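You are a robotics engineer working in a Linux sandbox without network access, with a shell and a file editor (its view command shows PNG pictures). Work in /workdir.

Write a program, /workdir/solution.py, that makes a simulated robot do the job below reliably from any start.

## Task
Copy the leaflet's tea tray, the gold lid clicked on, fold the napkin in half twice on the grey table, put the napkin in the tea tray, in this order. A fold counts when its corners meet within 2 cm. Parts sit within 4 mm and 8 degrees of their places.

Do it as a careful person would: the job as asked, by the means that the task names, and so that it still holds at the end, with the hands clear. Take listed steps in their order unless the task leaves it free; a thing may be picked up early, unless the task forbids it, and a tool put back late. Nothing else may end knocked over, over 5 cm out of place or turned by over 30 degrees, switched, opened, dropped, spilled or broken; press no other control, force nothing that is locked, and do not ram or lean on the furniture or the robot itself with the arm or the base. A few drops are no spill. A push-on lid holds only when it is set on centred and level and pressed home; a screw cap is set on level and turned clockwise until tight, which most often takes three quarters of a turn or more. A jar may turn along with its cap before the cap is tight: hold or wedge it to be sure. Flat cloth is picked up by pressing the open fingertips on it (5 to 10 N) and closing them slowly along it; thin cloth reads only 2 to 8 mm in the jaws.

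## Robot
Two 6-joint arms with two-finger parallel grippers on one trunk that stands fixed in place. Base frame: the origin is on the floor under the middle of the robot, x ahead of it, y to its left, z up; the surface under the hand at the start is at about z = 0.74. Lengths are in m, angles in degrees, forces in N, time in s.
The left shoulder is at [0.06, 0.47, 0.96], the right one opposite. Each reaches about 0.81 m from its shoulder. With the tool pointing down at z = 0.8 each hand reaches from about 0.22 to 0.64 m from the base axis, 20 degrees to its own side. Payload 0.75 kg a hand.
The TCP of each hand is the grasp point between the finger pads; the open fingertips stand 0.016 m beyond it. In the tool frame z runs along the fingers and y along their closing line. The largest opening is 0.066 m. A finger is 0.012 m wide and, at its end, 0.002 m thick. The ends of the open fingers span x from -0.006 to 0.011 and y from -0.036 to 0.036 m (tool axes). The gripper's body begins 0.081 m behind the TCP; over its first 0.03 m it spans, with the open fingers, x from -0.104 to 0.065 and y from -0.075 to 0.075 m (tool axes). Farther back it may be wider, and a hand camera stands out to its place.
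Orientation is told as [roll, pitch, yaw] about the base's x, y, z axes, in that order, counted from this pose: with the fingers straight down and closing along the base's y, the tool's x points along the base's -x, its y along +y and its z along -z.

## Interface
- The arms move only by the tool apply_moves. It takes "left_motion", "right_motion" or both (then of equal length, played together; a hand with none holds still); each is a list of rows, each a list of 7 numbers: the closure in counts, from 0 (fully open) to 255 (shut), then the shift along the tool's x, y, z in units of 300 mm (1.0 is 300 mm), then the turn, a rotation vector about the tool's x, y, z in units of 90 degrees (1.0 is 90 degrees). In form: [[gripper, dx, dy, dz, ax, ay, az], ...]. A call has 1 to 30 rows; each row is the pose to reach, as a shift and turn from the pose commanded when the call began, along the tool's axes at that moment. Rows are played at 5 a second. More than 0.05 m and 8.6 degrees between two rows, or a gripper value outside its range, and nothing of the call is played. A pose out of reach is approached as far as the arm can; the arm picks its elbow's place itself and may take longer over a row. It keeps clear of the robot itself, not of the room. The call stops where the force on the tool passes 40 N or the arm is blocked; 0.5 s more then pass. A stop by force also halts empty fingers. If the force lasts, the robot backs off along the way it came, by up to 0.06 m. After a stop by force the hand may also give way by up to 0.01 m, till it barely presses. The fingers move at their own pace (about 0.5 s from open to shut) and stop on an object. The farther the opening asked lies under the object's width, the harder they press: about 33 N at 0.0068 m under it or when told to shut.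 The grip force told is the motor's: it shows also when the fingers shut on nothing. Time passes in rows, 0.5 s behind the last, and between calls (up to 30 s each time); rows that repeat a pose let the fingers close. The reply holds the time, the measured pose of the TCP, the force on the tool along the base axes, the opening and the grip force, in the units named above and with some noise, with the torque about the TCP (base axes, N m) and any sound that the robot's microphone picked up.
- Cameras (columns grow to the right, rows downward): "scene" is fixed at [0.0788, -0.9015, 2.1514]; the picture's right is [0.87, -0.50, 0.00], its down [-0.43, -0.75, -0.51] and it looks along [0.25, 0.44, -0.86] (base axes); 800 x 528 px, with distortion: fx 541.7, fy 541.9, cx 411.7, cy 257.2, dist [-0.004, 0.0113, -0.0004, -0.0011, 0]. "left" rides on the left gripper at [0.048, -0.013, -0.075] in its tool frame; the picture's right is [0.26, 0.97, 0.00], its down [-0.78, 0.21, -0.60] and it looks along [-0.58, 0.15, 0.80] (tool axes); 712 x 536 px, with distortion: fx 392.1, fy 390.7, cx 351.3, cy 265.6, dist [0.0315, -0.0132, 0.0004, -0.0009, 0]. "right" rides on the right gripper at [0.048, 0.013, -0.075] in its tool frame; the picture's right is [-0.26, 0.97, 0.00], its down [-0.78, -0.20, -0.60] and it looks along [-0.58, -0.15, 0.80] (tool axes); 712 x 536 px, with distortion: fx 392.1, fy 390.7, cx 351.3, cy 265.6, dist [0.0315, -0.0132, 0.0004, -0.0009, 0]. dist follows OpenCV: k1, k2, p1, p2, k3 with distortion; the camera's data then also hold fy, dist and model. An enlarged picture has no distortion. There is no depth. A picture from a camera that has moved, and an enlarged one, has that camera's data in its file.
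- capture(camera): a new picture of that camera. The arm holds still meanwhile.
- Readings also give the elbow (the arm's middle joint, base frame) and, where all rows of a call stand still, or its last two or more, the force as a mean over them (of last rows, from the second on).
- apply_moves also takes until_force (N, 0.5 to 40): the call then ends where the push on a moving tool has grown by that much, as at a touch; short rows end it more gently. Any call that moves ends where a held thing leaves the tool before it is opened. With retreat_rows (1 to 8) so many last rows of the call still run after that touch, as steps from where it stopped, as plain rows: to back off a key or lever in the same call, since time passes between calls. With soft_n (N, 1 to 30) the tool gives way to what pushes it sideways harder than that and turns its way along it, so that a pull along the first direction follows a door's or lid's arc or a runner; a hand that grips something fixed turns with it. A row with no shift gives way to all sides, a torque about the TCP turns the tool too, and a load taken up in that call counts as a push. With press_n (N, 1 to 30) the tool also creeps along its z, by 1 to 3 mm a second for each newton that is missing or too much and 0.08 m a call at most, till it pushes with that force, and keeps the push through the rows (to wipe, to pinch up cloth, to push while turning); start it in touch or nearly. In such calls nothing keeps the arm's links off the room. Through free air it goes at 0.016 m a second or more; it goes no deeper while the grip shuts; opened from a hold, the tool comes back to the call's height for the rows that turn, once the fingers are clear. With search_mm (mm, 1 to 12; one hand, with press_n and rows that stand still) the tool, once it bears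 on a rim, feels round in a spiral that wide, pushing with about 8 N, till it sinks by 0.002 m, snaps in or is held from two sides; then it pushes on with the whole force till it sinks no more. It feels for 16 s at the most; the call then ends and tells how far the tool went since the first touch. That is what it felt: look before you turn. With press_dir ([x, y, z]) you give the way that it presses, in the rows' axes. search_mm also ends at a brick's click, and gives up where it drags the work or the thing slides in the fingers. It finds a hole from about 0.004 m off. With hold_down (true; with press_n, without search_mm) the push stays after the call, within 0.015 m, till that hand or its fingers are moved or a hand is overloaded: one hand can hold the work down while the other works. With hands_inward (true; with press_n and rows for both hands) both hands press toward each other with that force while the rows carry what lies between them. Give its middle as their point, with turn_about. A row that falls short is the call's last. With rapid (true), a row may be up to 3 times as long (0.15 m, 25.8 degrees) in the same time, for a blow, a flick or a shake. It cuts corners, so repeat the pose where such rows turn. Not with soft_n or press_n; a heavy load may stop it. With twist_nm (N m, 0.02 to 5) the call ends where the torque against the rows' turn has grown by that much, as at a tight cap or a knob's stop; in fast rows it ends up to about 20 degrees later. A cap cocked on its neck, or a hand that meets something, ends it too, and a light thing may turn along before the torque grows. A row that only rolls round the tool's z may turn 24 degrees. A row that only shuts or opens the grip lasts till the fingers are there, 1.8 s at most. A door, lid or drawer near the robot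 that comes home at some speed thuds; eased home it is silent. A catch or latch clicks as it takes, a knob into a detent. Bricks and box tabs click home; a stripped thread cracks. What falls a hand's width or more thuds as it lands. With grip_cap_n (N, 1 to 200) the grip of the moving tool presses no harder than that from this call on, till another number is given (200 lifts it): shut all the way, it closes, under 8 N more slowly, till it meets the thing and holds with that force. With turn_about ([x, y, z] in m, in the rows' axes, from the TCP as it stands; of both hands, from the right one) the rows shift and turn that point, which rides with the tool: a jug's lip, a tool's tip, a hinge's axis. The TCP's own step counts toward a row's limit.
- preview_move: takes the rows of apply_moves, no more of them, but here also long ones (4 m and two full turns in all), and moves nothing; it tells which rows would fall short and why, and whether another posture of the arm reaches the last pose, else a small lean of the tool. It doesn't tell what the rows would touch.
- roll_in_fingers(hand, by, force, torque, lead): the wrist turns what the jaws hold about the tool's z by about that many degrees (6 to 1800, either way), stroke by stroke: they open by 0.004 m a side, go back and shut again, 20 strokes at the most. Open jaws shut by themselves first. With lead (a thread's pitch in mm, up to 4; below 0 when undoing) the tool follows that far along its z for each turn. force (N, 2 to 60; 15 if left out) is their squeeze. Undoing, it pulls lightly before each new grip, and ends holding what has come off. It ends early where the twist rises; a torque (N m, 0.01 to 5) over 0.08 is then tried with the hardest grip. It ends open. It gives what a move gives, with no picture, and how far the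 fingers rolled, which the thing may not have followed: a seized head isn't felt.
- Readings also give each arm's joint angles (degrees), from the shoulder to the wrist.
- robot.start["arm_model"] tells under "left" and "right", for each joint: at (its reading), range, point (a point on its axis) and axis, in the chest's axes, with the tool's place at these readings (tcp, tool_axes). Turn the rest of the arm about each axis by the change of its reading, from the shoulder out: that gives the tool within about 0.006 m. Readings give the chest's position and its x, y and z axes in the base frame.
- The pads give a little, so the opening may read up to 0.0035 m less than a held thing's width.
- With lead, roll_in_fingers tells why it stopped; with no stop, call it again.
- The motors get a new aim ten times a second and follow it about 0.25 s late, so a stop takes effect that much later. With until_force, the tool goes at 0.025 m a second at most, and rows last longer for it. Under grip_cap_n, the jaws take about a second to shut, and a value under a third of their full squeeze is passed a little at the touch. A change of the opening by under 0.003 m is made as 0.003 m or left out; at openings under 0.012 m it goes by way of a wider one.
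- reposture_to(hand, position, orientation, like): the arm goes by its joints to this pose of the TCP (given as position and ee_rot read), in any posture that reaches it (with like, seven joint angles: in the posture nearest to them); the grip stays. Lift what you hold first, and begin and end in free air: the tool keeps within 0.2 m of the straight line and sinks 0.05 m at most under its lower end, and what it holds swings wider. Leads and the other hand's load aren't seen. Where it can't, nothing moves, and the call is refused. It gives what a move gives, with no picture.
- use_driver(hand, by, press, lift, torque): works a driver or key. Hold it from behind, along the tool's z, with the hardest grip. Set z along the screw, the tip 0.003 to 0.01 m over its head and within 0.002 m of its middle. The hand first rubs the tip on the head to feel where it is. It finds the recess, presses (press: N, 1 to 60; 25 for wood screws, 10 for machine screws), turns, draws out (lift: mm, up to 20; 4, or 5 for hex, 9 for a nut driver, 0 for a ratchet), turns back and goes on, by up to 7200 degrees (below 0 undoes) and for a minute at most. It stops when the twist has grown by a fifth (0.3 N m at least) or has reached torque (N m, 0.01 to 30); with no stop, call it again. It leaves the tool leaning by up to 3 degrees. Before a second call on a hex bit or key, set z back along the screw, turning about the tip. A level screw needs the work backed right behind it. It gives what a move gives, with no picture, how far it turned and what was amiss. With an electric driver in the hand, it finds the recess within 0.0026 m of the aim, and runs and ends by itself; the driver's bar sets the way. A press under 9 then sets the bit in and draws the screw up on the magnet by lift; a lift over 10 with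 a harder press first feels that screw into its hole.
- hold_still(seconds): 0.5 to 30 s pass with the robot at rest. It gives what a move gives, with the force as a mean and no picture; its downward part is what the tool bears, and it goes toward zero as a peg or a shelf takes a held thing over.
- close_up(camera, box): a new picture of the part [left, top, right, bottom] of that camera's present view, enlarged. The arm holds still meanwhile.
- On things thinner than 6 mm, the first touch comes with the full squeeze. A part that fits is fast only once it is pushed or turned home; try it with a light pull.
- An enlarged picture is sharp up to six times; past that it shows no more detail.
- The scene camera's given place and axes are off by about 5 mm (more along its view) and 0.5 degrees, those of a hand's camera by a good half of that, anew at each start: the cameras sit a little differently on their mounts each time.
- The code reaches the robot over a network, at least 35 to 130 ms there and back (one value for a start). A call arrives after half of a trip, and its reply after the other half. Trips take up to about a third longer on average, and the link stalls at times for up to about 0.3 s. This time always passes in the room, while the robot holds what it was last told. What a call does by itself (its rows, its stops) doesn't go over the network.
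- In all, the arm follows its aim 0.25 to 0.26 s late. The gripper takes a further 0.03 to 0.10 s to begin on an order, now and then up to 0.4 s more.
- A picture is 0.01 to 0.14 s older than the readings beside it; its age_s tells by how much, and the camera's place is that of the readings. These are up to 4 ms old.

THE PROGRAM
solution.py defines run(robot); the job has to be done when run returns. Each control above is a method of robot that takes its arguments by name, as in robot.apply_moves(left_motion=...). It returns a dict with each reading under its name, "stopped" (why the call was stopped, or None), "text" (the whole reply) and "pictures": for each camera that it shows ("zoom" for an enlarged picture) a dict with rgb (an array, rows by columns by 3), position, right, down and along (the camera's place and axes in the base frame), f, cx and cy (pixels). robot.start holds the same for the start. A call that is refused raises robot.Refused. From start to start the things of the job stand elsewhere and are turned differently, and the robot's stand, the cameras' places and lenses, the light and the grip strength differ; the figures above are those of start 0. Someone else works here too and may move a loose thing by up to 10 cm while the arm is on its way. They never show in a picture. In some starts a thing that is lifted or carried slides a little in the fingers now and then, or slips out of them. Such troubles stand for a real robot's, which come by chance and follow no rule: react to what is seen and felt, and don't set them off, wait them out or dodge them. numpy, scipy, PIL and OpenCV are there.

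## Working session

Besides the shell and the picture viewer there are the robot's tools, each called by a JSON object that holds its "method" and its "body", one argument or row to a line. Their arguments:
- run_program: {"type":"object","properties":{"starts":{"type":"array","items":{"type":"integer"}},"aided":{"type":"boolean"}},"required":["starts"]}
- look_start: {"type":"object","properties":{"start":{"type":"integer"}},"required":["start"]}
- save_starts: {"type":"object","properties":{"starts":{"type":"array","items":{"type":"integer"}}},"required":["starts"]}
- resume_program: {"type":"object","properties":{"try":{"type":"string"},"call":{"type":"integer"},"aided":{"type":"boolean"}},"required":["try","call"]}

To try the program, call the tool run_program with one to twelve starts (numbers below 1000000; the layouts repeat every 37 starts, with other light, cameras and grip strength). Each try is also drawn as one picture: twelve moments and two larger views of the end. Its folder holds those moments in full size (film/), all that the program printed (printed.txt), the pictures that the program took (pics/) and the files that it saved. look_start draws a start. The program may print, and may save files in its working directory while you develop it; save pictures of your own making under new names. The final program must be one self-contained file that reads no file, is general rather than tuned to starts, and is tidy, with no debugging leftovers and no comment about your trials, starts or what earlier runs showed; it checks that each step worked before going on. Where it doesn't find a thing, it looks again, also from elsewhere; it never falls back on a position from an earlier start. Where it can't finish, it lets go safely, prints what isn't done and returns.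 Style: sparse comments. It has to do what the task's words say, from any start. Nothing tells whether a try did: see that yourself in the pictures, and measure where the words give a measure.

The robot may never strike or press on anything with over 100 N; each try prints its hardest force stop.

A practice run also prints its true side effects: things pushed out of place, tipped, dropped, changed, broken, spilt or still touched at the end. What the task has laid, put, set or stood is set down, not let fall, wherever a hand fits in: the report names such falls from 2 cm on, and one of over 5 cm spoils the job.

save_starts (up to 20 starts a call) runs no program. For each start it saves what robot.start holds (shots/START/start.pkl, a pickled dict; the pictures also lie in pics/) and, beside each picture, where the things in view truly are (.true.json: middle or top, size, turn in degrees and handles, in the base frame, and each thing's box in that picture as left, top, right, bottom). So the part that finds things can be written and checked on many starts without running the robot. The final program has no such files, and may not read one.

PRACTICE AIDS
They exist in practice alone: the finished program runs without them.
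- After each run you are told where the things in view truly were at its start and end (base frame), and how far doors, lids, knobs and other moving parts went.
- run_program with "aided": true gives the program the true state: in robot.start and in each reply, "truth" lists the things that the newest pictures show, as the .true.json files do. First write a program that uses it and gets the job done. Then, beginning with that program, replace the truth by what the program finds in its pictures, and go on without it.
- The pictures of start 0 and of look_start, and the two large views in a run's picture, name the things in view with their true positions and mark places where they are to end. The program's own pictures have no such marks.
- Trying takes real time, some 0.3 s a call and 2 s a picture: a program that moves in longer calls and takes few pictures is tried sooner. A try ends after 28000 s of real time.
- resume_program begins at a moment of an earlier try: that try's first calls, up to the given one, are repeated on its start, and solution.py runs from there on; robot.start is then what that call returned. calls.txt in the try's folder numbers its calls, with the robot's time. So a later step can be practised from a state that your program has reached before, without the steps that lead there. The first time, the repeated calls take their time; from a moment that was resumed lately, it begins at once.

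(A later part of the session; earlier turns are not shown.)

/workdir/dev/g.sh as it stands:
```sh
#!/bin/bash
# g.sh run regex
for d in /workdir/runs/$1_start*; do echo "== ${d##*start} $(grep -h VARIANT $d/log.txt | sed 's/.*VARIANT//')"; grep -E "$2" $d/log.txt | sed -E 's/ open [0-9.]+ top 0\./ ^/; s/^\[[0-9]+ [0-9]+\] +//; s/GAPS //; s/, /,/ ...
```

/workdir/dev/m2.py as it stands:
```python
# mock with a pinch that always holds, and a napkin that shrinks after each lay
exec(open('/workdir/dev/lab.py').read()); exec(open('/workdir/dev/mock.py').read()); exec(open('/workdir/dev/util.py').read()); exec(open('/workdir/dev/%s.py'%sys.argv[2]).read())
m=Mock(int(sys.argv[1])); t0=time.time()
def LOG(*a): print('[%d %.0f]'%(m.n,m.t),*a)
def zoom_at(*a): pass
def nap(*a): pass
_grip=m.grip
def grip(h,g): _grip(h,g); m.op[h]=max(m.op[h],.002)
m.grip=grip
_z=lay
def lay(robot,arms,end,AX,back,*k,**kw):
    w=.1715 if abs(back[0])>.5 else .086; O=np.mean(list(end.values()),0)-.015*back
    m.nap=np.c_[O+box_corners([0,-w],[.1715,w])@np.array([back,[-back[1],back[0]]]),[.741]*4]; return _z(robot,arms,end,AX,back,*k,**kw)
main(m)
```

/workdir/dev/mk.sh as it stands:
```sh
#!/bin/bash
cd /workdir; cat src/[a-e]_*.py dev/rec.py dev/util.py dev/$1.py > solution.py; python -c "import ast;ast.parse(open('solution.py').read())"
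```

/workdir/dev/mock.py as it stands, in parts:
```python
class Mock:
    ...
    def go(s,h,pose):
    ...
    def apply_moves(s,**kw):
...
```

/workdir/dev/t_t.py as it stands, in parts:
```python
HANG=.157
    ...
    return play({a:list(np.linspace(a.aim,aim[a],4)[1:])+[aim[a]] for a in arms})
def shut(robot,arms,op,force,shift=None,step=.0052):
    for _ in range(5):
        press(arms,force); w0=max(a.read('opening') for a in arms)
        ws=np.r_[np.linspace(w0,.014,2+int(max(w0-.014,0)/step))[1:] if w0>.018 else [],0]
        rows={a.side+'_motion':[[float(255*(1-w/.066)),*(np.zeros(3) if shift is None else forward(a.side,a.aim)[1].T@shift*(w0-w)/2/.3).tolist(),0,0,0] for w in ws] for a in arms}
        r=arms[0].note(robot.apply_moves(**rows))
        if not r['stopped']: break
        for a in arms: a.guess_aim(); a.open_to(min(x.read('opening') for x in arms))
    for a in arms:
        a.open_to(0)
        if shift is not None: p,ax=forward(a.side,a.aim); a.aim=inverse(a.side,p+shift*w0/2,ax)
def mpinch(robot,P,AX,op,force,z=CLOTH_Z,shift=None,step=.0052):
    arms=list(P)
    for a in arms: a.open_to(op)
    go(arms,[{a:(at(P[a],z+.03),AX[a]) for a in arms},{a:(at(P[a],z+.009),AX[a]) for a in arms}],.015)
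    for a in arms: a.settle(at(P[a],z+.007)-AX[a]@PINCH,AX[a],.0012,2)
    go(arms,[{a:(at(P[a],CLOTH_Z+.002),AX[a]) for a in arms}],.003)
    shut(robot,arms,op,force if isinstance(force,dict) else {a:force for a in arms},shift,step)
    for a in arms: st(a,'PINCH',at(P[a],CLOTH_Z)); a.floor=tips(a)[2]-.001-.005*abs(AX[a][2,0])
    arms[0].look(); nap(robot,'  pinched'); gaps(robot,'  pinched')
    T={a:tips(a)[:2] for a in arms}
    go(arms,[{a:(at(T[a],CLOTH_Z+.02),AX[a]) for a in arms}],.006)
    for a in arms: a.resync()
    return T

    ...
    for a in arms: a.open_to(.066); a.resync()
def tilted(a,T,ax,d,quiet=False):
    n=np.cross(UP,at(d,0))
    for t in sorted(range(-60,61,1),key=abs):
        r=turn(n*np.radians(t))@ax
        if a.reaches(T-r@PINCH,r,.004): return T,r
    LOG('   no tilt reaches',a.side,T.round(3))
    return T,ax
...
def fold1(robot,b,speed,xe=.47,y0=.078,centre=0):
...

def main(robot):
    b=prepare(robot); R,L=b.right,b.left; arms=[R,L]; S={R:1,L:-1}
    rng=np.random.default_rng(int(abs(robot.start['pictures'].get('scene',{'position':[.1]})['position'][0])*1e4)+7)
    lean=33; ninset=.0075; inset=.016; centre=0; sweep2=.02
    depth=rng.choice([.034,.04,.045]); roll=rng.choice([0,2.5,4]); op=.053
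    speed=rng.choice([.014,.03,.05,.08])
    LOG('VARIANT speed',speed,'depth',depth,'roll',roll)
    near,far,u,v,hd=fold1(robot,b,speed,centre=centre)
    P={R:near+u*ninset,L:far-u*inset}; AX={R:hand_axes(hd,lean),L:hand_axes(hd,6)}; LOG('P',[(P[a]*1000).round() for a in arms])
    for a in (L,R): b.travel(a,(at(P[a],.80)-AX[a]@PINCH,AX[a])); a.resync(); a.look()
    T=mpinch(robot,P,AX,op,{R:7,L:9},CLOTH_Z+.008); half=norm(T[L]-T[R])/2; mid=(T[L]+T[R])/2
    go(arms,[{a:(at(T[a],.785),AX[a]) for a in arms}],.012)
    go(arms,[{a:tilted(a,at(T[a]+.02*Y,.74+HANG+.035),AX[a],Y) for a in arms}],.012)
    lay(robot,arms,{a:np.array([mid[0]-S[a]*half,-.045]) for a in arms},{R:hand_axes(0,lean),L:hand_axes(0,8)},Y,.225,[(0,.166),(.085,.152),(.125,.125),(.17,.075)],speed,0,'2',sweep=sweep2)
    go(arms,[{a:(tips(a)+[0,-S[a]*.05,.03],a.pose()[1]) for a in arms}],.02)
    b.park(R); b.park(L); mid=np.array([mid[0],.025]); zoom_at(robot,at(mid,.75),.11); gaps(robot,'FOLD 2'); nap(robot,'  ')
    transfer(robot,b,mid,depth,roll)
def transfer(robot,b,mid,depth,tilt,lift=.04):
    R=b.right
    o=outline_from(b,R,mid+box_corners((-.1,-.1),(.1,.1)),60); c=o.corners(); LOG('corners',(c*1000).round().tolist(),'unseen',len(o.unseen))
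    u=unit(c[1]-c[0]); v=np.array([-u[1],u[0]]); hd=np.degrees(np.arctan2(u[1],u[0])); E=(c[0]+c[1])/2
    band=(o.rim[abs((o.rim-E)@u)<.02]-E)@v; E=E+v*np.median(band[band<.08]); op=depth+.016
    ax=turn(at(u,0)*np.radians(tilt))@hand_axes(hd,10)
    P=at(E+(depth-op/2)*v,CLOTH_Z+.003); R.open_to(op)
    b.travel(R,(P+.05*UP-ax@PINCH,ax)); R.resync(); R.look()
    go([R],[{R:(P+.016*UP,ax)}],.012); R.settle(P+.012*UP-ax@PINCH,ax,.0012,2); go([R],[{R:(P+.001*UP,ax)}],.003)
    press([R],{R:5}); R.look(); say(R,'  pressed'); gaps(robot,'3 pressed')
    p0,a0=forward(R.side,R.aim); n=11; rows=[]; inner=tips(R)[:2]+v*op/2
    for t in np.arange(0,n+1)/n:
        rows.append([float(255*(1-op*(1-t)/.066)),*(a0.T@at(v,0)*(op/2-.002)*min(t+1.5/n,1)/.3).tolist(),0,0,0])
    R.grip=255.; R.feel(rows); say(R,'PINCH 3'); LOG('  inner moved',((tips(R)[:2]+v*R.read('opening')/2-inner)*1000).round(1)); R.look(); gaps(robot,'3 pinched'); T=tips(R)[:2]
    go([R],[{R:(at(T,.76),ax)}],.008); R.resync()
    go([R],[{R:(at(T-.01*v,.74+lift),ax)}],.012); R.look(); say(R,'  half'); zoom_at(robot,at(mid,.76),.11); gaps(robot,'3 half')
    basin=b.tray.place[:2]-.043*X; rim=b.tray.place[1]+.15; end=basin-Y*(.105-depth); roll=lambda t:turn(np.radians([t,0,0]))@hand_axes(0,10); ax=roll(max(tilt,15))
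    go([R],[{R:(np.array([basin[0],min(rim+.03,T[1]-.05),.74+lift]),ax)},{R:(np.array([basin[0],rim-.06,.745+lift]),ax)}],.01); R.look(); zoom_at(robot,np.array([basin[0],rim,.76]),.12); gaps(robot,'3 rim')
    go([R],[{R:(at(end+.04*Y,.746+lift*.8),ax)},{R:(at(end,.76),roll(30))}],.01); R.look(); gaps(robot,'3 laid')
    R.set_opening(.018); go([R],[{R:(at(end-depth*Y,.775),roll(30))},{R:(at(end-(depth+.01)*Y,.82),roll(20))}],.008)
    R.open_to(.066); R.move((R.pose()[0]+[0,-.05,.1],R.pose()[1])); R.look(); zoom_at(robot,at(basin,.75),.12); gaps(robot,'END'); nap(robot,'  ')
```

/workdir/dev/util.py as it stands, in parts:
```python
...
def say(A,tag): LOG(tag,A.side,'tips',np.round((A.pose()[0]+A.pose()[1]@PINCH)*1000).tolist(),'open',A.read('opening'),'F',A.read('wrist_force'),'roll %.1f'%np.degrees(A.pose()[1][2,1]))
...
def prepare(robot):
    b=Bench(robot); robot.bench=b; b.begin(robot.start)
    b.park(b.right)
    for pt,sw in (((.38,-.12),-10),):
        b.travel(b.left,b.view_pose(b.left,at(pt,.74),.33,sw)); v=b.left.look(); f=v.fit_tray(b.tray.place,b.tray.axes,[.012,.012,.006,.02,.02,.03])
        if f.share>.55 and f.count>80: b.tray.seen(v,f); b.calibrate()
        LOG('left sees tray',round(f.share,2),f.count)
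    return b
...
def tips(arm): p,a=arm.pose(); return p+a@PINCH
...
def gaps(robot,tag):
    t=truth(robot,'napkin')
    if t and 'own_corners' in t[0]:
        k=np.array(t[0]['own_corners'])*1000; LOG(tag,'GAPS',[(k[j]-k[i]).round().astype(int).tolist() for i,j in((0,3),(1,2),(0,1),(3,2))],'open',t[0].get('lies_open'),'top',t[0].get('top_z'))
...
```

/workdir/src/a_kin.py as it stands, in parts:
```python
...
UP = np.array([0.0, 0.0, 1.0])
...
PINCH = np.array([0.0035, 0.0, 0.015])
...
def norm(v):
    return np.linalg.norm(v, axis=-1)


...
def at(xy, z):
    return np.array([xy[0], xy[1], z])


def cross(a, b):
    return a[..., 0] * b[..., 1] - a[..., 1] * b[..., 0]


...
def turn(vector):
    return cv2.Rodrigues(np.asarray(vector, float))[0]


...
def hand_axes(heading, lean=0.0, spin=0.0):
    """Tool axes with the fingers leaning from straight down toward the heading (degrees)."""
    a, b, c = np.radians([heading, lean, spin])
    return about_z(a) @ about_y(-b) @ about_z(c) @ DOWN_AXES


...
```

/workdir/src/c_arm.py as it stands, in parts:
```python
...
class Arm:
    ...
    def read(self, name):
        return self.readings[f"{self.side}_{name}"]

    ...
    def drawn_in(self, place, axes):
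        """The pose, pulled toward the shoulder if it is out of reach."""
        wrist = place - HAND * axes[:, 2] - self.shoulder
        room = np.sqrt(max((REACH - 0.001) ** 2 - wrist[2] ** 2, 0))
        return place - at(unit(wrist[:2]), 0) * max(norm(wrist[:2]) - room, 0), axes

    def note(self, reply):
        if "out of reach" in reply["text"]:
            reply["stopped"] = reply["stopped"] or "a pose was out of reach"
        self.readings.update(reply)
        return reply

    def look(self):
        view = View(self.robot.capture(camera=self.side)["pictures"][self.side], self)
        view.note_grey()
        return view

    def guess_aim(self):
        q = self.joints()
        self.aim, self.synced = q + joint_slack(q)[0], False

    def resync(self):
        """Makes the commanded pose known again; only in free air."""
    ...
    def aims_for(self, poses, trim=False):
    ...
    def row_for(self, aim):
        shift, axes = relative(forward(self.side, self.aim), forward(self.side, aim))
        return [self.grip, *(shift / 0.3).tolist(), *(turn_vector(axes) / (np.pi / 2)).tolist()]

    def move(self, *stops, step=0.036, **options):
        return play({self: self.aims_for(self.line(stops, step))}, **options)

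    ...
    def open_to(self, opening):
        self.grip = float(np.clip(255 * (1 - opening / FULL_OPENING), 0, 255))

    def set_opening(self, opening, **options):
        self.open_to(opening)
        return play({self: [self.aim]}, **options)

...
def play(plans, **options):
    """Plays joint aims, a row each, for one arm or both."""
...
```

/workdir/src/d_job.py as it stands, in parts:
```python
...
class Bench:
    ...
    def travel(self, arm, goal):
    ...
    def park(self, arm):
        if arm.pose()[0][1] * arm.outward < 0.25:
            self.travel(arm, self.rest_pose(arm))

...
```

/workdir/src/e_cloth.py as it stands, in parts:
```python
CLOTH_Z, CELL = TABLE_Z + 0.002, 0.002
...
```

View /workdir/dev/n033.jpg

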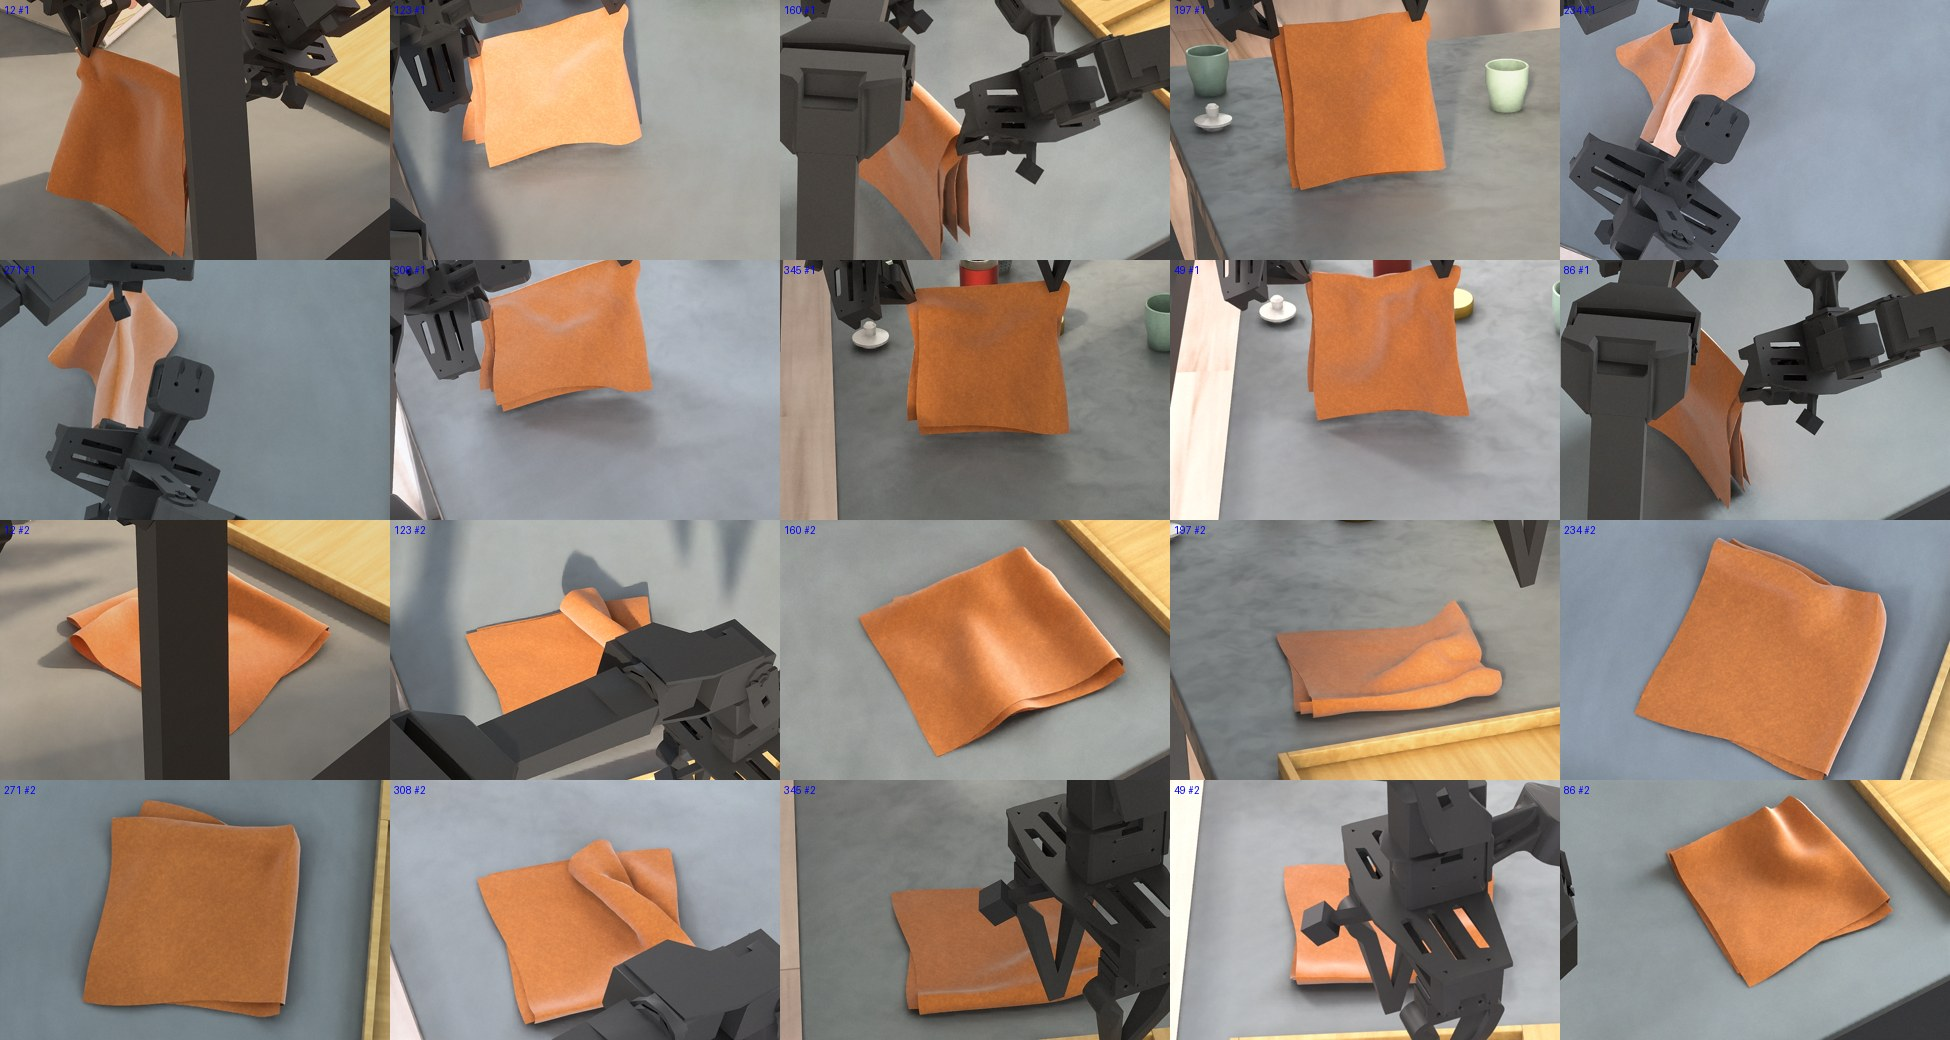

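```bash
cd /workdir && for f in t_n t_p t_q; do echo "#### $f"; sed -n '/^def main/,/^def transfer/p' dev/$f.py | grep -v "^def transfer" | cut -c1-230 | grep -nE "rng|mpinch|lay\(|ridge|go\(|pinch" | head -22; done; dev/g.sh 021 "FOLD 2" ; dev/g.sh 022 "FOLD 2"; dev/g.sh 023 "FOLD 2"
```

```text
#### t_n
10:    T=mpinch(robot,P,AX,.053,force); half=norm(T[L]-T[R])/2; y0=.07; xe=.325
11:    go(arms,[{a:tilted(a,at(T[a],.74+HANG+.03),AX[a],X) for a in arms}],.012)
12:    lay(robot,arms,{a:np.array([xe,y0-S[a]*half]) for a in arms},{a:hand_axes(S[a]*90,14) for a in arms},X,.035,8,'1')
22:    T=mpinch(robot,P,AX,op2,force,CLOTH_Z+.008); half=norm(T[L]-T[R])/2; mid=(T[L]+T[R])/2; dz=0
23:    go(arms,[{a:(at(T[a],.785),AX[a]) for a in arms}],.012)
27:        L.set_opening(.05); go([L],[{L:(at(T[L],.752),AX[L])}],.008); L.look(); shut(robot,[L],.05); L.look(); say(L,'  regripped'); gaps(robot,'2 regripped')
28:    go(arms,[{a:tilted(a,at(T[a]+.02*Y,.74+HANG+.03),AX[a],Y) for a in arms}],.012)
29:    lay(robot,arms,{a:np.array([mid[0]-S[a]*half,-.015]) for a in arms},{R:hand_axes(0,30),L:hand_axes(0,18)},Y,slack,0,'2')
30:    go(arms,[{a:(tips(a)+[0,-S[a]*.05,.03],a.pose()[1]) for a in arms}],.02)
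#### t_p
3:    rng=np.random.default_rng(int(abs(robot.start['pictures'].get('scene',{'position':[.1]})['position'][0])*1e4)+1)
7:        force=rng.choice([5,11,18,27]); lean=rng.choice([0,0,8,-4]); inset=rng.choice([.008,.016,.025,.034]); ninset=rng.choice([.012,.023]); op=rng.choice([.046,.054,.064]); steps=rng.choice([3,9])
13:        go(arms,[{a:(at(P[a],CLOTH_Z+.025),AX[a]) for a in arms},{a:(at(P[a],CLOTH_Z+.012),AX[a]) for a in arms}],.015)
15:        go(arms,[{a:(at(P[a],CLOTH_Z+.002),AX[a]) for a in arms}],.003)
17:        r=play({a:list(np.linspace(a.aim,aim[a],4)[1:])+[aim[a]] for a in arms})
22:        go(arms,[{a:(at(tips(a),CLOTH_Z+.025),AX[a]) for a in arms}],.008)
#### t_q
3:    rng=np.random.default_rng(int(abs(robot.start['pictures'].get('scene',{'position':[.1]})['position'][0])*1e4)+2)
4:    force=rng.choice([9,14]); lean=rng.choice([0,6]); inset=rng.choice([.026,.034,.042]); ninset=rng.choice([.012,.018]); step=rng.choice([.0052,.01]); slack=rng.choice([.03,.045])
5:    depth=rng.choice([.028,.04]); lift=rng.choice([.04,.055]); op=.0655
10:    T=mpinch(robot,P,AX,op,{R:9,L:force},CLOTH_Z+.008,step=step); half=norm(T[L]-T[R])/2; mid=(T[L]+T[R])/2
11:    go(arms,[{a:(at(T[a],.785),AX[a]) for a in arms}],.012)
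14:    go(arms,[{a:tilted(a,at(T[a]+.02*Y,.74+HANG+.03),AX[a],Y) for a in arms}],.012)
15:    lay(robot,arms,{a:np.array([mid[0]-S[a]*half,-.02]) for a in arms},{R:hand_axes(0,37),L:hand_axes(0,8)},Y,slack,0,'2',H=HANG-.006)
16:    go(arms,[{a:(tips(a)+[0,-S[a]*.05,.03],a.pose()[1]) for a in arms}],.02)
== 12 
FOLD 2 [[62,26,0],[60,14,0],[-9,-33,0],[-11,-45,0]] ^769
== 123 
FOLD 2 [[54,-43,0],[58,16,0],[5,-135,0],[9,-76,0]] ^779
== 160 
FOLD 2 [[67,-1,3],[21,7,0],[19,-82,0],[-27,-74,-3]] ^789
== 197 
FOLD 2 [[176,-86,0],[127,20,0],[34,-122,0],[-15,-16,0]] ^791
== 234 
FOLD 2 [[88,-23,1],[100,-6,0],[-19,-29,0],[-7,-12,-1]] ^774
== 271 
FOLD 2 [[91,-41,-10],[88,-37,0],[0,-11,-11],[-3,-7,-1]] ^761
== 49 
FOLD 2 [[75,-56,0],[67,21,0],[-30,-149,0],[-38,-72,0]] ^804
== 86 
FOLD 2 [[164,13,0],[114,46,1],[36,-59,-1],[-14,-26,0]] ^805
== 12 
== 123 
== 160 
== 197 
== 234 
== 271 
== 308 
== 345 
== 49 
== 86 
== 12  F 14 lean 0 in 0.026 nin 0.012 step 0.01 slack 0.03 depth 0.028 lift 0.055
FOLD 2 [[106,-61,0],[98,-3,0],[0,-47,-1],[-8,11,-1]] ^769
== 123  F 14 lean 0 in 0.026 nin 0.012 step 0.01 slack 0.045 depth 0.04 lift 0.055
FOLD 2 [[88,-46,0],[131,4,1],[8,-88,-1],[51,-38,0]] ^767
== 160  F 9 lean 6 in 0.042 nin 0.012 step 0.0052 slack 0.03 depth 0.028 lift 0.055
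FOLD 2 [[101,-72,-11],[129,1,0],[-40,-58,-12],[-12,15,-1]] ^779
== 197  F 14 lean 0 in 0.034 nin 0.012 step 0.01 slack 0.03 depth 0.028 lift 0.055
FOLD 2 [[109,-64,0],[87,9,0],[8,-48,0],[-14,25,0]] ^77
== 234  F 9 lean 6 in 0.034 nin 0.018 step 0.0052 slack 0.03 depth 0.04 lift 0.04
FOLD 2 [[119,-66,1],[100,21,0],[6,-66,0],[-13,21,-1]] ^768
== 271  F 14 lean 6 in 0.026 nin 0.018 step 0.01 slack 0.045 depth 0.04 lift 0.04
FOLD 2 [[156,-70,0],[145,56,0],[-13,-109,0],[-24,17,0]] ^775
== 49  F 9 lean 0 in 0.034 nin 0.018 step 0.0052 slack 0.03 depth 0.028 lift 0.04
FOLD 2 [[114,-70,1],[73,-6,0],[47,-52,0],[6,12,-1]] ^758
== 86  F 14 lean 6 in 0.026 nin 0.018 step 0.01 slack 0.03 depth 0.028 lift 0.055
FOLD 2 [[62,-51,1],[53,-27,0],[-2,-10,0],[-11,14,-1]] ^766
```

```bash
cd /workdir && python - <<'EOF'
s=open('dev/t_t.py').read()
a=s.index('def lay('); b=s.index('def tilted(')
lay='''def lay(robot,arms,end,AX,back,L,prof,speed,tilt,tag,sweep=.024,drift=0*X,dz={},release=True):
    n=np.cross(at(back,0),UP); prof=np.array(prof+[(L,.014+.004*(tag!='1'))])
    def one(a,s,z,t=0): return tilted(a,at(end[a]+(L-s)*back-drift*max(1-s/L,0),a.floor+z+dz.get(a,0)*min(z/.1,1)),turn(n*np.radians(t))@AX[a],back,True)
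    def pose(s,z,t=0): return {a:one(a,s,z,t) for a in arms}
    go(arms,[pose(0,prof[0,1]+.02),pose(0,prof[0,1])],.012)
    if tag!='1': arms[1].look(); gaps(robot,tag+' hang')
    run=np.r_[0,np.cumsum(norm(np.diff(prof,axis=0)))]; k=int(np.ceil((run[-1]-.012)/speed))
    d=np.r_[np.linspace(0,run[-1]-.012,k+1)[1:],run[-1]-.003,run[-1]]
    ps=[pose(np.interp(x,run,prof[:,0]),np.interp(x,run,prof[:,1]),tilt*max(2*x/run[-1]-1,0)) for x in d]
    aims={a:a.aims_for([a.drawn_in(p[a][0]-p[a][1]@PINCH,p[a][1]) for p in ps]) for a in arms}
    r=arms[0].note(robot.apply_moves(**{a.side+'_motion':[a.row_for(q) for q in aims[a]] for a in arms},rapid=True))
    for a in arms:
        a.aim=aims[a][-1]
        if r['stopped']: a.guess_aim()
    if tag!='1': arms[1].look(); gaps(robot,tag+' laid')
    if not release:
        go(arms,[pose(L-.04,.08),pose(L*.45,.165)],.015); return
    for a in arms: a.open_to(.018)
    play({a:[a.aim] for a in arms})
    go(arms,[pose(L+sweep,.018+.006*(tag!='1'),tilt),pose(L+sweep+.004,.04)],.008)
    for a in arms: a.open_to(.066); a.resync()
'''
s=s[:a]+lay+s[b:]
a=s.index('def main('); b=s.index('def transfer(')
s=s[:a]+'''def main(robot):
    b=prepare(robot); R,L=b.right,b.left; arms=[R,L]; S={R:1,L:-1}
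    rng=np.random.default_rng(int(abs(robot.start['pictures'].get('scene',{'position':[.1]})['position'][0])*1e4)+8)
    lean=33; ninset=.0075; centre=0; sweep2=.02; op=.053; speed=.04
    inset=rng.choice([.008,.016,.026]); lp=rng.choice([-4,6]); h1=rng.choice([.008,.018,.03])
    depth=rng.choice([.04,.045]); roll=rng.choice([1.5,2.5])
    LOG('VARIANT in',inset,'lp',lp,'h1',h1,'depth',depth,'roll',roll)
    near,far,u,v,hd=fold1(robot,b,speed,centre=centre)
    P={R:near+u*ninset,L:far-u*inset}; AX={R:hand_axes(hd,lean),L:hand_axes(hd,lp)}; LOG('P',[(P[a]*1000).round() for a in arms])
    for a in (L,R): b.travel(a,(at(P[a],.80)-AX[a]@PINCH,AX[a])); a.resync()
    T=mpinch(robot,P,AX,op,{R:7,L:9},CLOTH_Z+.008,lift=h1+.002)
    R.look(); gaps(robot,'2 ruck')
    for w in (.012,.03,.06): R.set_opening(w)
    R.look(); gaps(robot,'2 open')
    T[R]=T[R]+.017*u; h2=.006+.4*h1
    go([R],[{R:(at(T[R]-.017*u,R.floor+h1+.025),AX[R])},{R:(at(T[R],R.floor+h1+.025),AX[R])},{R:(at(T[R],R.floor+h2),AX[R])}],.008)
    R.look()
    rows=[[float(255*(1-w/.066))]+[0]*6 for w in np.linspace(.06,0,8)]; R.grip=255.; R.note(robot.apply_moves(right_motion=rows))
    R.look(); say(R,'REGRIP'); gaps(robot,'2 regrip')
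    half=norm(T[L]-T[R])/2; mid=(T[L]+T[R])/2
    go(arms,[{a:(at(T[a],.785),AX[a]) for a in arms}],.012)
    go(arms,[{a:tilted(a,at(T[a]+.02*Y,.74+HANG+.035),AX[a],Y) for a in arms}],.012)
    for i in range(3):
        ll=rng.choice([2,13]); drift=rng.choice([0,-.03]); dz=rng.choice([0,-.008,.008]); LOG('LAY',i,'lean',ll,'drift',drift,'dz',dz)
        lay(robot,arms,{a:np.array([mid[0]-S[a]*half+drift/3+(a is L)*.02*np.radians(ll-lp),-.04]) for a in arms},{R:hand_axes(0,lean+2),L:hand_axes(0,ll)},Y,.22,[(0,.166),(.085,.152),(.125,.125),(.17,.07)],speed,0,'2',sweep=sweep2,drift=drift*X,dz={L:dz},release=i==2)
    go(arms,[{a:(tips(a)+[0,-S[a]*.05,.03],a.pose()[1]) for a in arms}],.02)
    b.park(R); b.park(L); mid=np.array([mid[0],.025]); zoom_at(robot,at(mid,.75),.11); gaps(robot,'FOLD 2'); nap(robot,'  ')
    transfer(robot,b,mid,depth,roll)
'''+s[b:]
s=s.replace("shift=None,step=.0052):\n    arms=list(P)","shift=None,step=.0052,lift=.022):\n    arms=list(P)")
s=s.replace("go(arms,[{a:(at(T[a],CLOTH_Z+.02),AX[a]) for a in arms}],.006)\n    for a in arms: a.resync()","go(arms,[{a:(at(T[a],a.floor+lift),AX[a]) for a in arms}],.006)\n    for a in arms: a.resync()")
s=s.replace("(op/2-.002)*min(t+1.5/n,1)","(op/2+.004)*min(t+2/n,1)")
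s=s.replace("R.look(); say(R,'  half'); zoom_at(robot,at(mid,.76),.11); gaps","R.look(); say(R,'  half'); gaps").replace(" zoom_at(robot,np.array([basin[0],rim,.76]),.12);","")
s=s.replace("R.open_to(.066); R.move((R.pose()[0]+[0,-.05,.1],R.pose()[1])); R.look();","R.open_to(.066); R.move((R.pose()[0]+[0,-.15,.15],R.pose()[1])); R.look();")
open('dev/t_v.py','w').write(s)
EOF
timeout 550 python dev/m2.py 49 t_v 2>&1 | tail -16; dev/mk.sh t_v
```

```text
[48 111] corners [[312.0, -92.0], [484.0, -90.0], [484.0, 250.0], [314.0, 248.0]] unseen 0
[48 111]   edges 0.0020029325132834676 -0.16802280267086336
[48 111]   side -0.0024352835844327625
[48 111] P [array([323.,  78.]), array([470.,  80.])]
[56 134] PINCH right off [ -4.8 -10.7   0.4] roll -2.2 op 0.002 [0, 0, 0]
[56 134] PINCH left off [-7.   6.8 -2.2] roll 1.5 op 0.002 [0, 0, 0]
[67 145] REGRIP right tips [336.0, 67.0, 752.0] open 0.002 F [0, 0, 0] roll -0.0
[69 156] LAY 0 lean 2 drift 0.0 dz 0.008
[74 174] LAY 1 lean 2 drift -0.03 dz 0.0
[79 193] LAY 2 lean 13 drift 0.0 dz -0.008
[88 219]   view right (0.42, -45, np.float64(0.020160987502830977))
[90 223] corners [[316.0, -54.0], [486.0, -52.0], [482.0, 118.0], [314.0, 116.0]] unseen 0
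[97 232]   pressed right tips [398.0, -43.0, 741.0] open 0.061 F [0, 0, 0] roll 1.6
[98 235] PINCH 3 right tips [397.0, -14.0, 740.0] open 0.002 F [0, 0, 0] roll 0.9
[98 235]   inner moved [-0.8 -0.6]
[102 239]   half right tips [397.0, -24.0, 780.0] open 0.002 F [0, 0, 0] roll 2.5
```

{"method": "run_program", "body": {
  "starts": [12,49,86,123,160,197,234,271,308,345],
  "aided": true
}}

```text
start 12: the program ran to its end; ended at 218 s after 122 calls; force stops 0; side effects: none; picture: runs/027_start12/film.png
truly, at the start (base frame, m): small tea cup middle [0.302, 0.528, 0.767], turned -171.0 degrees; small tea cup middle [0.642, 0.343, 0.767], turned 64.0 degrees; honey pot middle [0.728, 0.306, 0.777], turned -121.0 degrees; honey pot lid middle [0.284, 0.393, 0.754], turned 155.0 degrees; tea caddy middle [0.428, 0.483, 0.773], turned 168.0 degrees; tea strainer middle [0.464, 0.576, 0.754], turned -94.0 degrees; caddy lid middle [0.5, 0.399, 0.748], turned -68.0 degrees; napkin middle [0.458, 0.088, 0.74], its own corners [[0.283, 0.267, 0.741], [0.283, -0.077, 0.741], [0.624, -0.084, 0.741], [0.625, 0.26, 0.741]], 100% lying open; grey table top [0.585, 0.06, 0.74], turned -90.0 degrees; tea tray top [0.396, -0.285, 0.746], turned -90.0 degrees; tea tray middle [0.44, -0.285, 0.749], turned -90.0 degrees
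truly, at the end (base frame, m): small tea cup middle [0.302, 0.528, 0.767], turned -171.0 degrees; small tea cup middle [0.642, 0.343, 0.767], turned 64.0 degrees; honey pot middle [0.728, 0.306, 0.777], turned -121.0 degrees; honey pot lid middle [0.284, 0.393, 0.754], turned 155.0 degrees; tea caddy middle [0.428, 0.483, 0.773], turned 168.0 degrees; tea strainer middle [0.464, 0.576, 0.754], turned -94.0 degrees; caddy lid middle [0.5, 0.399, 0.748], turned -68.0 degrees; napkin middle [0.385, -0.281, 0.756], its own corners [[0.299, -0.262, 0.747], [0.316, -0.321, 0.746], [0.349, -0.266, 0.746], [0.313, -0.256, 0.746]], 26% lying open; grey table top [0.585, 0.06, 0.74], turned -90.0 degrees; tea tray middle [0.44, -0.285, 0.749], turned -90.0 degrees

start 49: the program ran to its end; ended at 228 s after 121 calls; force stops 0; side effects: none; picture: runs/027_start49/film.png
truly, at the start (base frame, m): small tea cup middle [0.302, 0.528, 0.767], turned -171.0 degrees; small tea cup middle [0.642, 0.343, 0.767], turned 64.0 degrees; honey pot middle [0.728, 0.306, 0.777], turned -121.0 degrees; honey pot lid middle [0.284, 0.393, 0.754], turned 155.0 degrees; tea caddy middle [0.428, 0.483, 0.773], turned 168.0 degrees; tea strainer middle [0.464, 0.576, 0.754], turned -94.0 degrees; caddy lid middle [0.5, 0.399, 0.748], turned -68.0 degrees; napkin middle [0.458, 0.088, 0.74], its own corners [[0.283, 0.267, 0.741], [0.283, -0.077, 0.741], [0.624, -0.084, 0.741], [0.625, 0.26, 0.741]], 100% lying open; grey table top [0.585, 0.06, 0.74], turned -90.0 degrees; tea tray top [0.396, -0.285, 0.746], turned -90.0 degrees; tea tray middle [0.44, -0.285, 0.749], turned -90.0 degrees
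truly, at the end (base frame, m): small tea cup middle [0.302, 0.528, 0.767], turned -171.0 degrees; small tea cup middle [0.642, 0.343, 0.767], turned 64.0 degrees; honey pot middle [0.728, 0.306, 0.777], turned -121.0 degrees; honey pot lid middle [0.284, 0.393, 0.754], turned 155.0 degrees; tea caddy middle [0.428, 0.483, 0.773], turned 168.0 degrees; tea strainer middle [0.464, 0.576, 0.754], turned -94.0 degrees; caddy lid middle [0.5, 0.399, 0.748], turned -68.0 degrees; napkin middle [0.416, -0.269, 0.754], its own corners [[0.306, -0.2, 0.747], [0.304, -0.214, 0.747], [0.545, -0.149, 0.76], [0.515, -0.172, 0.779]], 34% lying open; grey table top [0.585, 0.06, 0.74], turned -90.0 degrees; tea tray middle [0.44, -0.285, 0.749], turned -90.0 degrees

start 86: the program ran to its end; ended at 219 s after 121 calls; force stops 0; side effects: none; picture: runs/027_start86/film.png
truly, at the start (base frame, m): small tea cup middle [0.302, 0.528, 0.767], turned -171.0 degrees; small tea cup middle [0.642, 0.343, 0.767], turned 64.0 degrees; honey pot middle [0.728, 0.306, 0.777], turned -121.0 degrees; honey pot lid middle [0.284, 0.393, 0.754], turned 155.0 degrees; tea caddy middle [0.428, 0.484, 0.773], turned 168.0 degrees; tea strainer middle [0.464, 0.576, 0.754], turned -94.0 degrees; caddy lid middle [0.5, 0.4, 0.748], turned -68.0 degrees; napkin middle [0.458, 0.088, 0.74], its own corners [[0.283, 0.267, 0.741], [0.283, -0.076, 0.741], [0.624, -0.083, 0.741], [0.624, 0.26, 0.741]], 100% lying open; grey table top [0.585, 0.06, 0.74], turned -90.0 degrees; tea tray top [0.397, -0.285, 0.746], turned -90.0 degrees; tea tray middle [0.44, -0.285, 0.749], turned -90.0 degrees
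truly, at the end (base frame, m): small tea cup middle [0.302, 0.528, 0.767], turned -171.0 degrees; small tea cup middle [0.642, 0.343, 0.767], turned 64.0 degrees; honey pot middle [0.728, 0.306, 0.777], turned -121.0 degrees; honey pot lid middle [0.284, 0.393, 0.754], turned 155.0 degrees; tea caddy middle [0.428, 0.484, 0.773], turned 168.0 degrees; tea strainer middle [0.464, 0.576, 0.754], turned -94.0 degrees; caddy lid middle [0.5, 0.4, 0.748], turned -68.0 degrees; napkin middle [0.382, -0.303, 0.753], its own corners [[0.31, -0.195, 0.748], [0.307, -0.241, 0.747], [0.325, -0.209, 0.747], [0.321, -0.202, 0.747]], 27% lying open; grey table top [0.585, 0.06, 0.74], turned -90.0 degrees; tea tray top [0.397, -0.285, 0.746], turned -90.0 degrees; tea tray middle [0.44, -0.285, 0.749], turned -90.0 degrees

start 123: the program ran to its end; ended at 239 s after 127 calls; force stops 0; side effects: none; picture: runs/027_start123/film.png
truly, at the start (base frame, m): small tea cup middle [0.302, 0.528, 0.767], turned -171.0 degrees; small tea cup middle [0.642, 0.343, 0.767], turned 64.0 degrees; honey pot middle [0.728, 0.306, 0.777], turned -121.0 degrees; honey pot lid middle [0.284, 0.393, 0.754], turned 155.0 degrees; tea caddy middle [0.428, 0.483, 0.773], turned 168.0 degrees; tea strainer middle [0.464, 0.576, 0.754], turned -94.0 degrees; caddy lid middle [0.5, 0.399, 0.748], turned -68.0 degrees; napkin middle [0.458, 0.088, 0.74], its own corners [[0.283, 0.267, 0.741], [0.283, -0.077, 0.741], [0.624, -0.084, 0.741], [0.625, 0.26, 0.741]], 100% lying open; grey table top [0.585, 0.06, 0.74], turned -90.0 degrees; tea tray top [0.396, -0.285, 0.746], turned -90.0 degrees; tea tray middle [0.44, -0.285, 0.749], turned -90.0 degrees
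truly, at the end (base frame, m): small tea cup middle [0.302, 0.528, 0.767], turned -171.0 degrees; small tea cup middle [0.642, 0.343, 0.767], turned 64.0 degrees; honey pot middle [0.728, 0.306, 0.777], turned -121.0 degrees; honey pot lid middle [0.284, 0.393, 0.754], turned 155.0 degrees; tea caddy middle [0.428, 0.483, 0.773], turned 168.0 degrees; tea strainer middle [0.464, 0.576, 0.754], turned -94.0 degrees; caddy lid middle [0.5, 0.399, 0.748], turned -68.0 degrees; napkin middle [0.403, -0.3, 0.752], its own corners [[0.335, -0.207, 0.748], [0.369, -0.203, 0.747], [0.357, -0.198, 0.747], [0.352, -0.198, 0.747]], 26% lying open; grey table top [0.585, 0.06, 0.74], turned -90.0 degrees; tea tray middle [0.44, -0.285, 0.749], turned -90.0 degrees

start 160: the program ran to its end; ended at 230 s after 128 calls; force stops 0; side effects: none; picture: runs/027_start160/film.png
truly, at the start (base frame, m): small tea cup middle [0.302, 0.528, 0.767], turned -171.0 degrees; small tea cup middle [0.642, 0.343, 0.767], turned 64.0 degrees; honey pot middle [0.728, 0.306, 0.777], turned -121.0 degrees; honey pot lid middle [0.284, 0.393, 0.754], turned 155.0 degrees; tea caddy middle [0.428, 0.484, 0.773], turned 168.0 degrees; tea strainer middle [0.464, 0.576, 0.754], turned -94.0 degrees; caddy lid middle [0.5, 0.4, 0.748], turned -68.0 degrees; napkin middle [0.458, 0.088, 0.74], its own corners [[0.283, 0.267, 0.741], [0.283, -0.076, 0.741], [0.624, -0.083, 0.741], [0.624, 0.26, 0.741]], 100% lying open; grey table top [0.585, 0.06, 0.74], turned -90.0 degrees; tea tray top [0.397, -0.285, 0.746], turned -90.0 degrees; tea tray middle [0.44, -0.285, 0.749], turned -90.0 degrees
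truly, at the end (base frame, m): small tea cup middle [0.302, 0.528, 0.767], turned -171.0 degrees; small tea cup middle [0.642, 0.343, 0.767], turned 64.0 degrees; honey pot middle [0.728, 0.306, 0.777], turned -121.0 degrees; honey pot lid middle [0.284, 0.393, 0.754], turned 155.0 degrees; tea caddy middle [0.428, 0.484, 0.773], turned 168.0 degrees; tea strainer middle [0.464, 0.576, 0.754], turned -94.0 degrees; caddy lid middle [0.5, 0.4, 0.748], turned -68.0 degrees; napkin middle [0.386, -0.288, 0.75], its own corners [[0.288, -0.21, 0.747], [0.322, -0.21, 0.747], [0.347, -0.176, 0.747], [0.301, -0.211, 0.747]], 30% lying open; grey table top [0.585, 0.06, 0.74], turned -90.0 degrees; tea tray top [0.397, -0.285, 0.746], turned -90.0 degrees; tea tray middle [0.44, -0.285, 0.749], turned -90.0 degrees

start 197: the program ran to its end; ended at 219 s after 118 calls; force stops 0; side effects: none; picture: runs/027_start197/film.png
truly, at the start (base frame, m): small tea cup middle [0.302, 0.528, 0.767], turned -171.0 degrees; small tea cup middle [0.642, 0.343, 0.767], turned 64.0 degrees; honey pot middle [0.728, 0.306, 0.777], turned -121.0 degrees; honey pot lid middle [0.284, 0.393, 0.754], turned 155.0 degrees; tea caddy middle [0.428, 0.484, 0.773], turned 168.0 degrees; tea strainer middle [0.464, 0.576, 0.754], turned -94.0 degrees; caddy lid middle [0.5, 0.4, 0.748], turned -68.0 degrees; napkin middle [0.458, 0.088, 0.74], its own corners [[0.283, 0.267, 0.741], [0.283, -0.076, 0.741], [0.624, -0.083, 0.741], [0.624, 0.26, 0.741]], 100% lying open; grey table top [0.585, 0.06, 0.74], turned -90.0 degrees; tea tray top [0.397, -0.285, 0.746], turned -90.0 degrees; tea tray middle [0.44, -0.285, 0.749], turned -90.0 degrees
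truly, at the end (base frame, m): small tea cup middle [0.302, 0.528, 0.767], turned -171.0 degrees; small tea cup middle [0.642, 0.343, 0.767], turned 64.0 degrees; honey pot middle [0.728, 0.306, 0.777], turned -121.0 degrees; honey pot lid middle [0.284, 0.393, 0.754], turned 155.0 degrees; tea caddy middle [0.428, 0.484, 0.773], turned 168.0 degrees; tea strainer middle [0.464, 0.576, 0.754], turned -94.0 degrees; caddy lid middle [0.5, 0.4, 0.748], turned -68.0 degrees; napkin middle [0.395, -0.326, 0.755], its own corners [[0.3, -0.243, 0.748], [0.322, -0.326, 0.746], [0.324, -0.237, 0.747], [0.314, -0.23, 0.747]], 26% lying open; grey table top [0.585, 0.06, 0.74], turned -90.0 degrees; tea tray top [0.397, -0.285, 0.746], turned -90.0 degrees; tea tray middle [0.44, -0.285, 0.749], turned -90.0 degrees

start 234: the program ran to its end; ended at 209 s after 126 calls; force stops 0; side effects: none; picture: runs/027_start234/film.png
truly, at the start (base frame, m): small tea cup middle [0.302, 0.528, 0.767], turned -171.0 degrees; small tea cup middle [0.642, 0.343, 0.767], turned 64.0 degrees; honey pot middle [0.728, 0.306, 0.777], turned -121.0 degrees; honey pot lid middle [0.284, 0.393, 0.754], turned 155.0 degrees; tea caddy middle [0.428, 0.483, 0.773], turned 168.0 degrees; tea strainer middle [0.464, 0.576, 0.754], turned -94.0 degrees; caddy lid middle [0.5, 0.399, 0.748], turned -68.0 degrees; napkin middle [0.458, 0.088, 0.74], its own corners [[0.283, 0.267, 0.741], [0.283, -0.077, 0.741], [0.624, -0.084, 0.741], [0.625, 0.26, 0.741]], 100% lying open; grey table top [0.585, 0.06, 0.74], turned -90.0 degrees; tea tray top [0.396, -0.285, 0.746], turned -90.0 degrees; tea tray middle [0.44, -0.285, 0.749], turned -90.0 degrees
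truly, at the end (base frame, m): small tea cup middle [0.302, 0.528, 0.767], turned -171.0 degrees; small tea cup middle [0.642, 0.343, 0.767], turned 64.0 degrees; honey pot middle [0.728, 0.306, 0.777], turned -121.0 degrees; honey pot lid middle [0.284, 0.393, 0.754], turned 155.0 degrees; tea caddy middle [0.428, 0.483, 0.773], turned 168.0 degrees; caddy lid middle [0.5, 0.399, 0.748], turned -68.0 degrees; napkin middle [0.394, -0.299, 0.752], its own corners [[0.301, -0.225, 0.747], [0.319, -0.227, 0.747], [0.33, -0.205, 0.747], [0.333, -0.21, 0.748]], 27% lying open; grey table top [0.585, 0.06, 0.74], turned -90.0 degrees; tea tray top [0.396, -0.285, 0.746], turned -90.0 degrees; tea tray middle [0.44, -0.285, 0.749], turned -90.0 degrees

start 271: the program ran to its end; ended at 224 s after 122 calls; force stops 0; side effects: none; picture: runs/027_start271/film.png
truly, at the start (base frame, m): small tea cup middle [0.302, 0.528, 0.767], turned -171.0 degrees; small tea cup middle [0.642, 0.343, 0.767], turned 64.0 degrees; honey pot middle [0.728, 0.306, 0.777], turned -121.0 degrees; honey pot lid middle [0.284, 0.393, 0.754], turned 155.0 degrees; tea caddy middle [0.428, 0.483, 0.773], turned 168.0 degrees; tea strainer middle [0.464, 0.576, 0.754], turned -94.0 degrees; caddy lid middle [0.5, 0.399, 0.748], turned -68.0 degrees; napkin middle [0.458, 0.088, 0.74], its own corners [[0.283, 0.267, 0.741], [0.283, -0.077, 0.741], [0.624, -0.084, 0.741], [0.625, 0.26, 0.741]], 100% lying open; grey table top [0.585, 0.06, 0.74], turned -90.0 degrees; tea tray top [0.396, -0.285, 0.746], turned -90.0 degrees; tea tray middle [0.44, -0.285, 0.749], turned -90.0 degrees
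truly, at the end (base frame, m): small tea cup middle [0.302, 0.528, 0.767], turned -171.0 degrees; small tea cup middle [0.642, 0.343, 0.767], turned 64.0 degrees; honey pot middle [0.728, 0.306, 0.777], turned -121.0 degrees; honey pot lid middle [0.284, 0.393, 0.754], turned 155.0 degrees; tea caddy middle [0.428, 0.483, 0.773], turned 168.0 degrees; tea strainer middle [0.464, 0.576, 0.754], turned -94.0 degrees; caddy lid middle [0.5, 0.399, 0.748], turned -68.0 degrees; napkin middle [0.411, -0.271, 0.754], its own corners [[0.262, -0.228, 0.748], [0.289, -0.242, 0.747], [0.502, -0.158, 0.757], [0.532, -0.153, 0.786]], 35% lying open; grey table top [0.585, 0.06, 0.74], turned -90.0 degrees; tea tray top [0.396, -0.285, 0.746], turned -90.0 degrees; tea tray middle [0.44, -0.285, 0.749], turned -90.0 degrees

start 308: the program ran to its end; ended at 216 s after 121 calls; force stops 0; side effects: none; picture: runs/027_start308/film.png
truly, at the start (base frame, m): small tea cup middle [0.302, 0.528, 0.767], turned -171.0 degrees; small tea cup middle [0.642, 0.343, 0.767], turned 64.0 degrees; honey pot middle [0.728, 0.306, 0.777], turned -121.0 degrees; tea caddy middle [0.428, 0.483, 0.773], turned 168.0 degrees; tea strainer middle [0.464, 0.576, 0.754], turned -94.0 degrees; caddy lid middle [0.5, 0.399, 0.748], turned -68.0 degrees; napkin middle [0.458, 0.088, 0.74], its own corners [[0.283, 0.267, 0.741], [0.283, -0.077, 0.741], [0.624, -0.084, 0.741], [0.625, 0.26, 0.741]], 100% lying open; grey table top [0.585, 0.06, 0.74], turned -90.0 degrees; tea tray top [0.396, -0.285, 0.746], turned -90.0 degrees
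truly, at the end (base frame, m): small tea cup middle [0.302, 0.528, 0.767], turned -171.0 degrees; small tea cup middle [0.642, 0.343, 0.767], turned 64.0 degrees; honey pot middle [0.728, 0.306, 0.777], turned -121.0 degrees; honey pot lid middle [0.284, 0.393, 0.754], turned 155.0 degrees; tea caddy middle [0.428, 0.483, 0.773], turned 168.0 degrees; tea strainer middle [0.464, 0.576, 0.754], turned -94.0 degrees; caddy lid middle [0.5, 0.399, 0.748], turned -68.0 degrees; napkin middle [0.416, -0.263, 0.753], its own corners [[0.288, -0.216, 0.747], [0.295, -0.238, 0.747], [0.505, -0.126, 0.758], [0.5, -0.147, 0.785]], 35% lying open; grey table top [0.585, 0.06, 0.74], turned -90.0 degrees; tea tray top [0.396, -0.285, 0.746], turned -90.0 degrees; tea tray middle [0.44, -0.285, 0.749], turned -90.0 degrees

start 345: the program ran to its end; ended at 247 s after 127 calls; force stops 0; side effects: none; picture: runs/027_start345/film.png
truly, at the start (base frame, m): small tea cup middle [0.302, 0.528, 0.767], turned -171.0 degrees; small tea cup middle [0.642, 0.343, 0.767], turned 64.0 degrees; honey pot middle [0.728, 0.306, 0.777], turned -121.0 degrees; honey pot lid middle [0.284, 0.393, 0.754], turned 155.0 degrees; tea caddy middle [0.428, 0.483, 0.773], turned 168.0 degrees; tea strainer middle [0.464, 0.576, 0.754], turned -94.0 degrees; caddy lid middle [0.5, 0.399, 0.748], turned -68.0 degrees; napkin middle [0.458, 0.088, 0.74], its own corners [[0.283, 0.267, 0.741], [0.283, -0.077, 0.741], [0.624, -0.084, 0.741], [0.625, 0.26, 0.741]], 100% lying open; grey table top [0.585, 0.06, 0.74], turned -90.0 degrees; tea tray top [0.396, -0.285, 0.746], turned -90.0 degrees
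truly, at the end (base frame, m): small tea cup middle [0.302, 0.528, 0.767], turned -171.0 degrees; small tea cup middle [0.642, 0.343, 0.767], turned 64.0 degrees; honey pot middle [0.728, 0.306, 0.777], turned -121.0 degrees; honey pot lid middle [0.284, 0.393, 0.754], turned 155.0 degrees; tea caddy middle [0.428, 0.483, 0.773], turned 168.0 degrees; tea strainer middle [0.464, 0.576, 0.754], turned -94.0 degrees; caddy lid middle [0.5, 0.399, 0.748], turned -68.0 degrees; napkin middle [0.394, -0.311, 0.754], its own corners [[0.299, -0.271, 0.747], [0.315, -0.283, 0.747], [0.319, -0.281, 0.747], [0.32, -0.276, 0.748]], 16% lying open; grey table top [0.585, 0.06, 0.74], turned -90.0 degrees; tea tray top [0.396, -0.285, 0.746], turned -90.0 degrees; tea tray middle [0.44, -0.285, 0.749], turned -90.0 degrees
```

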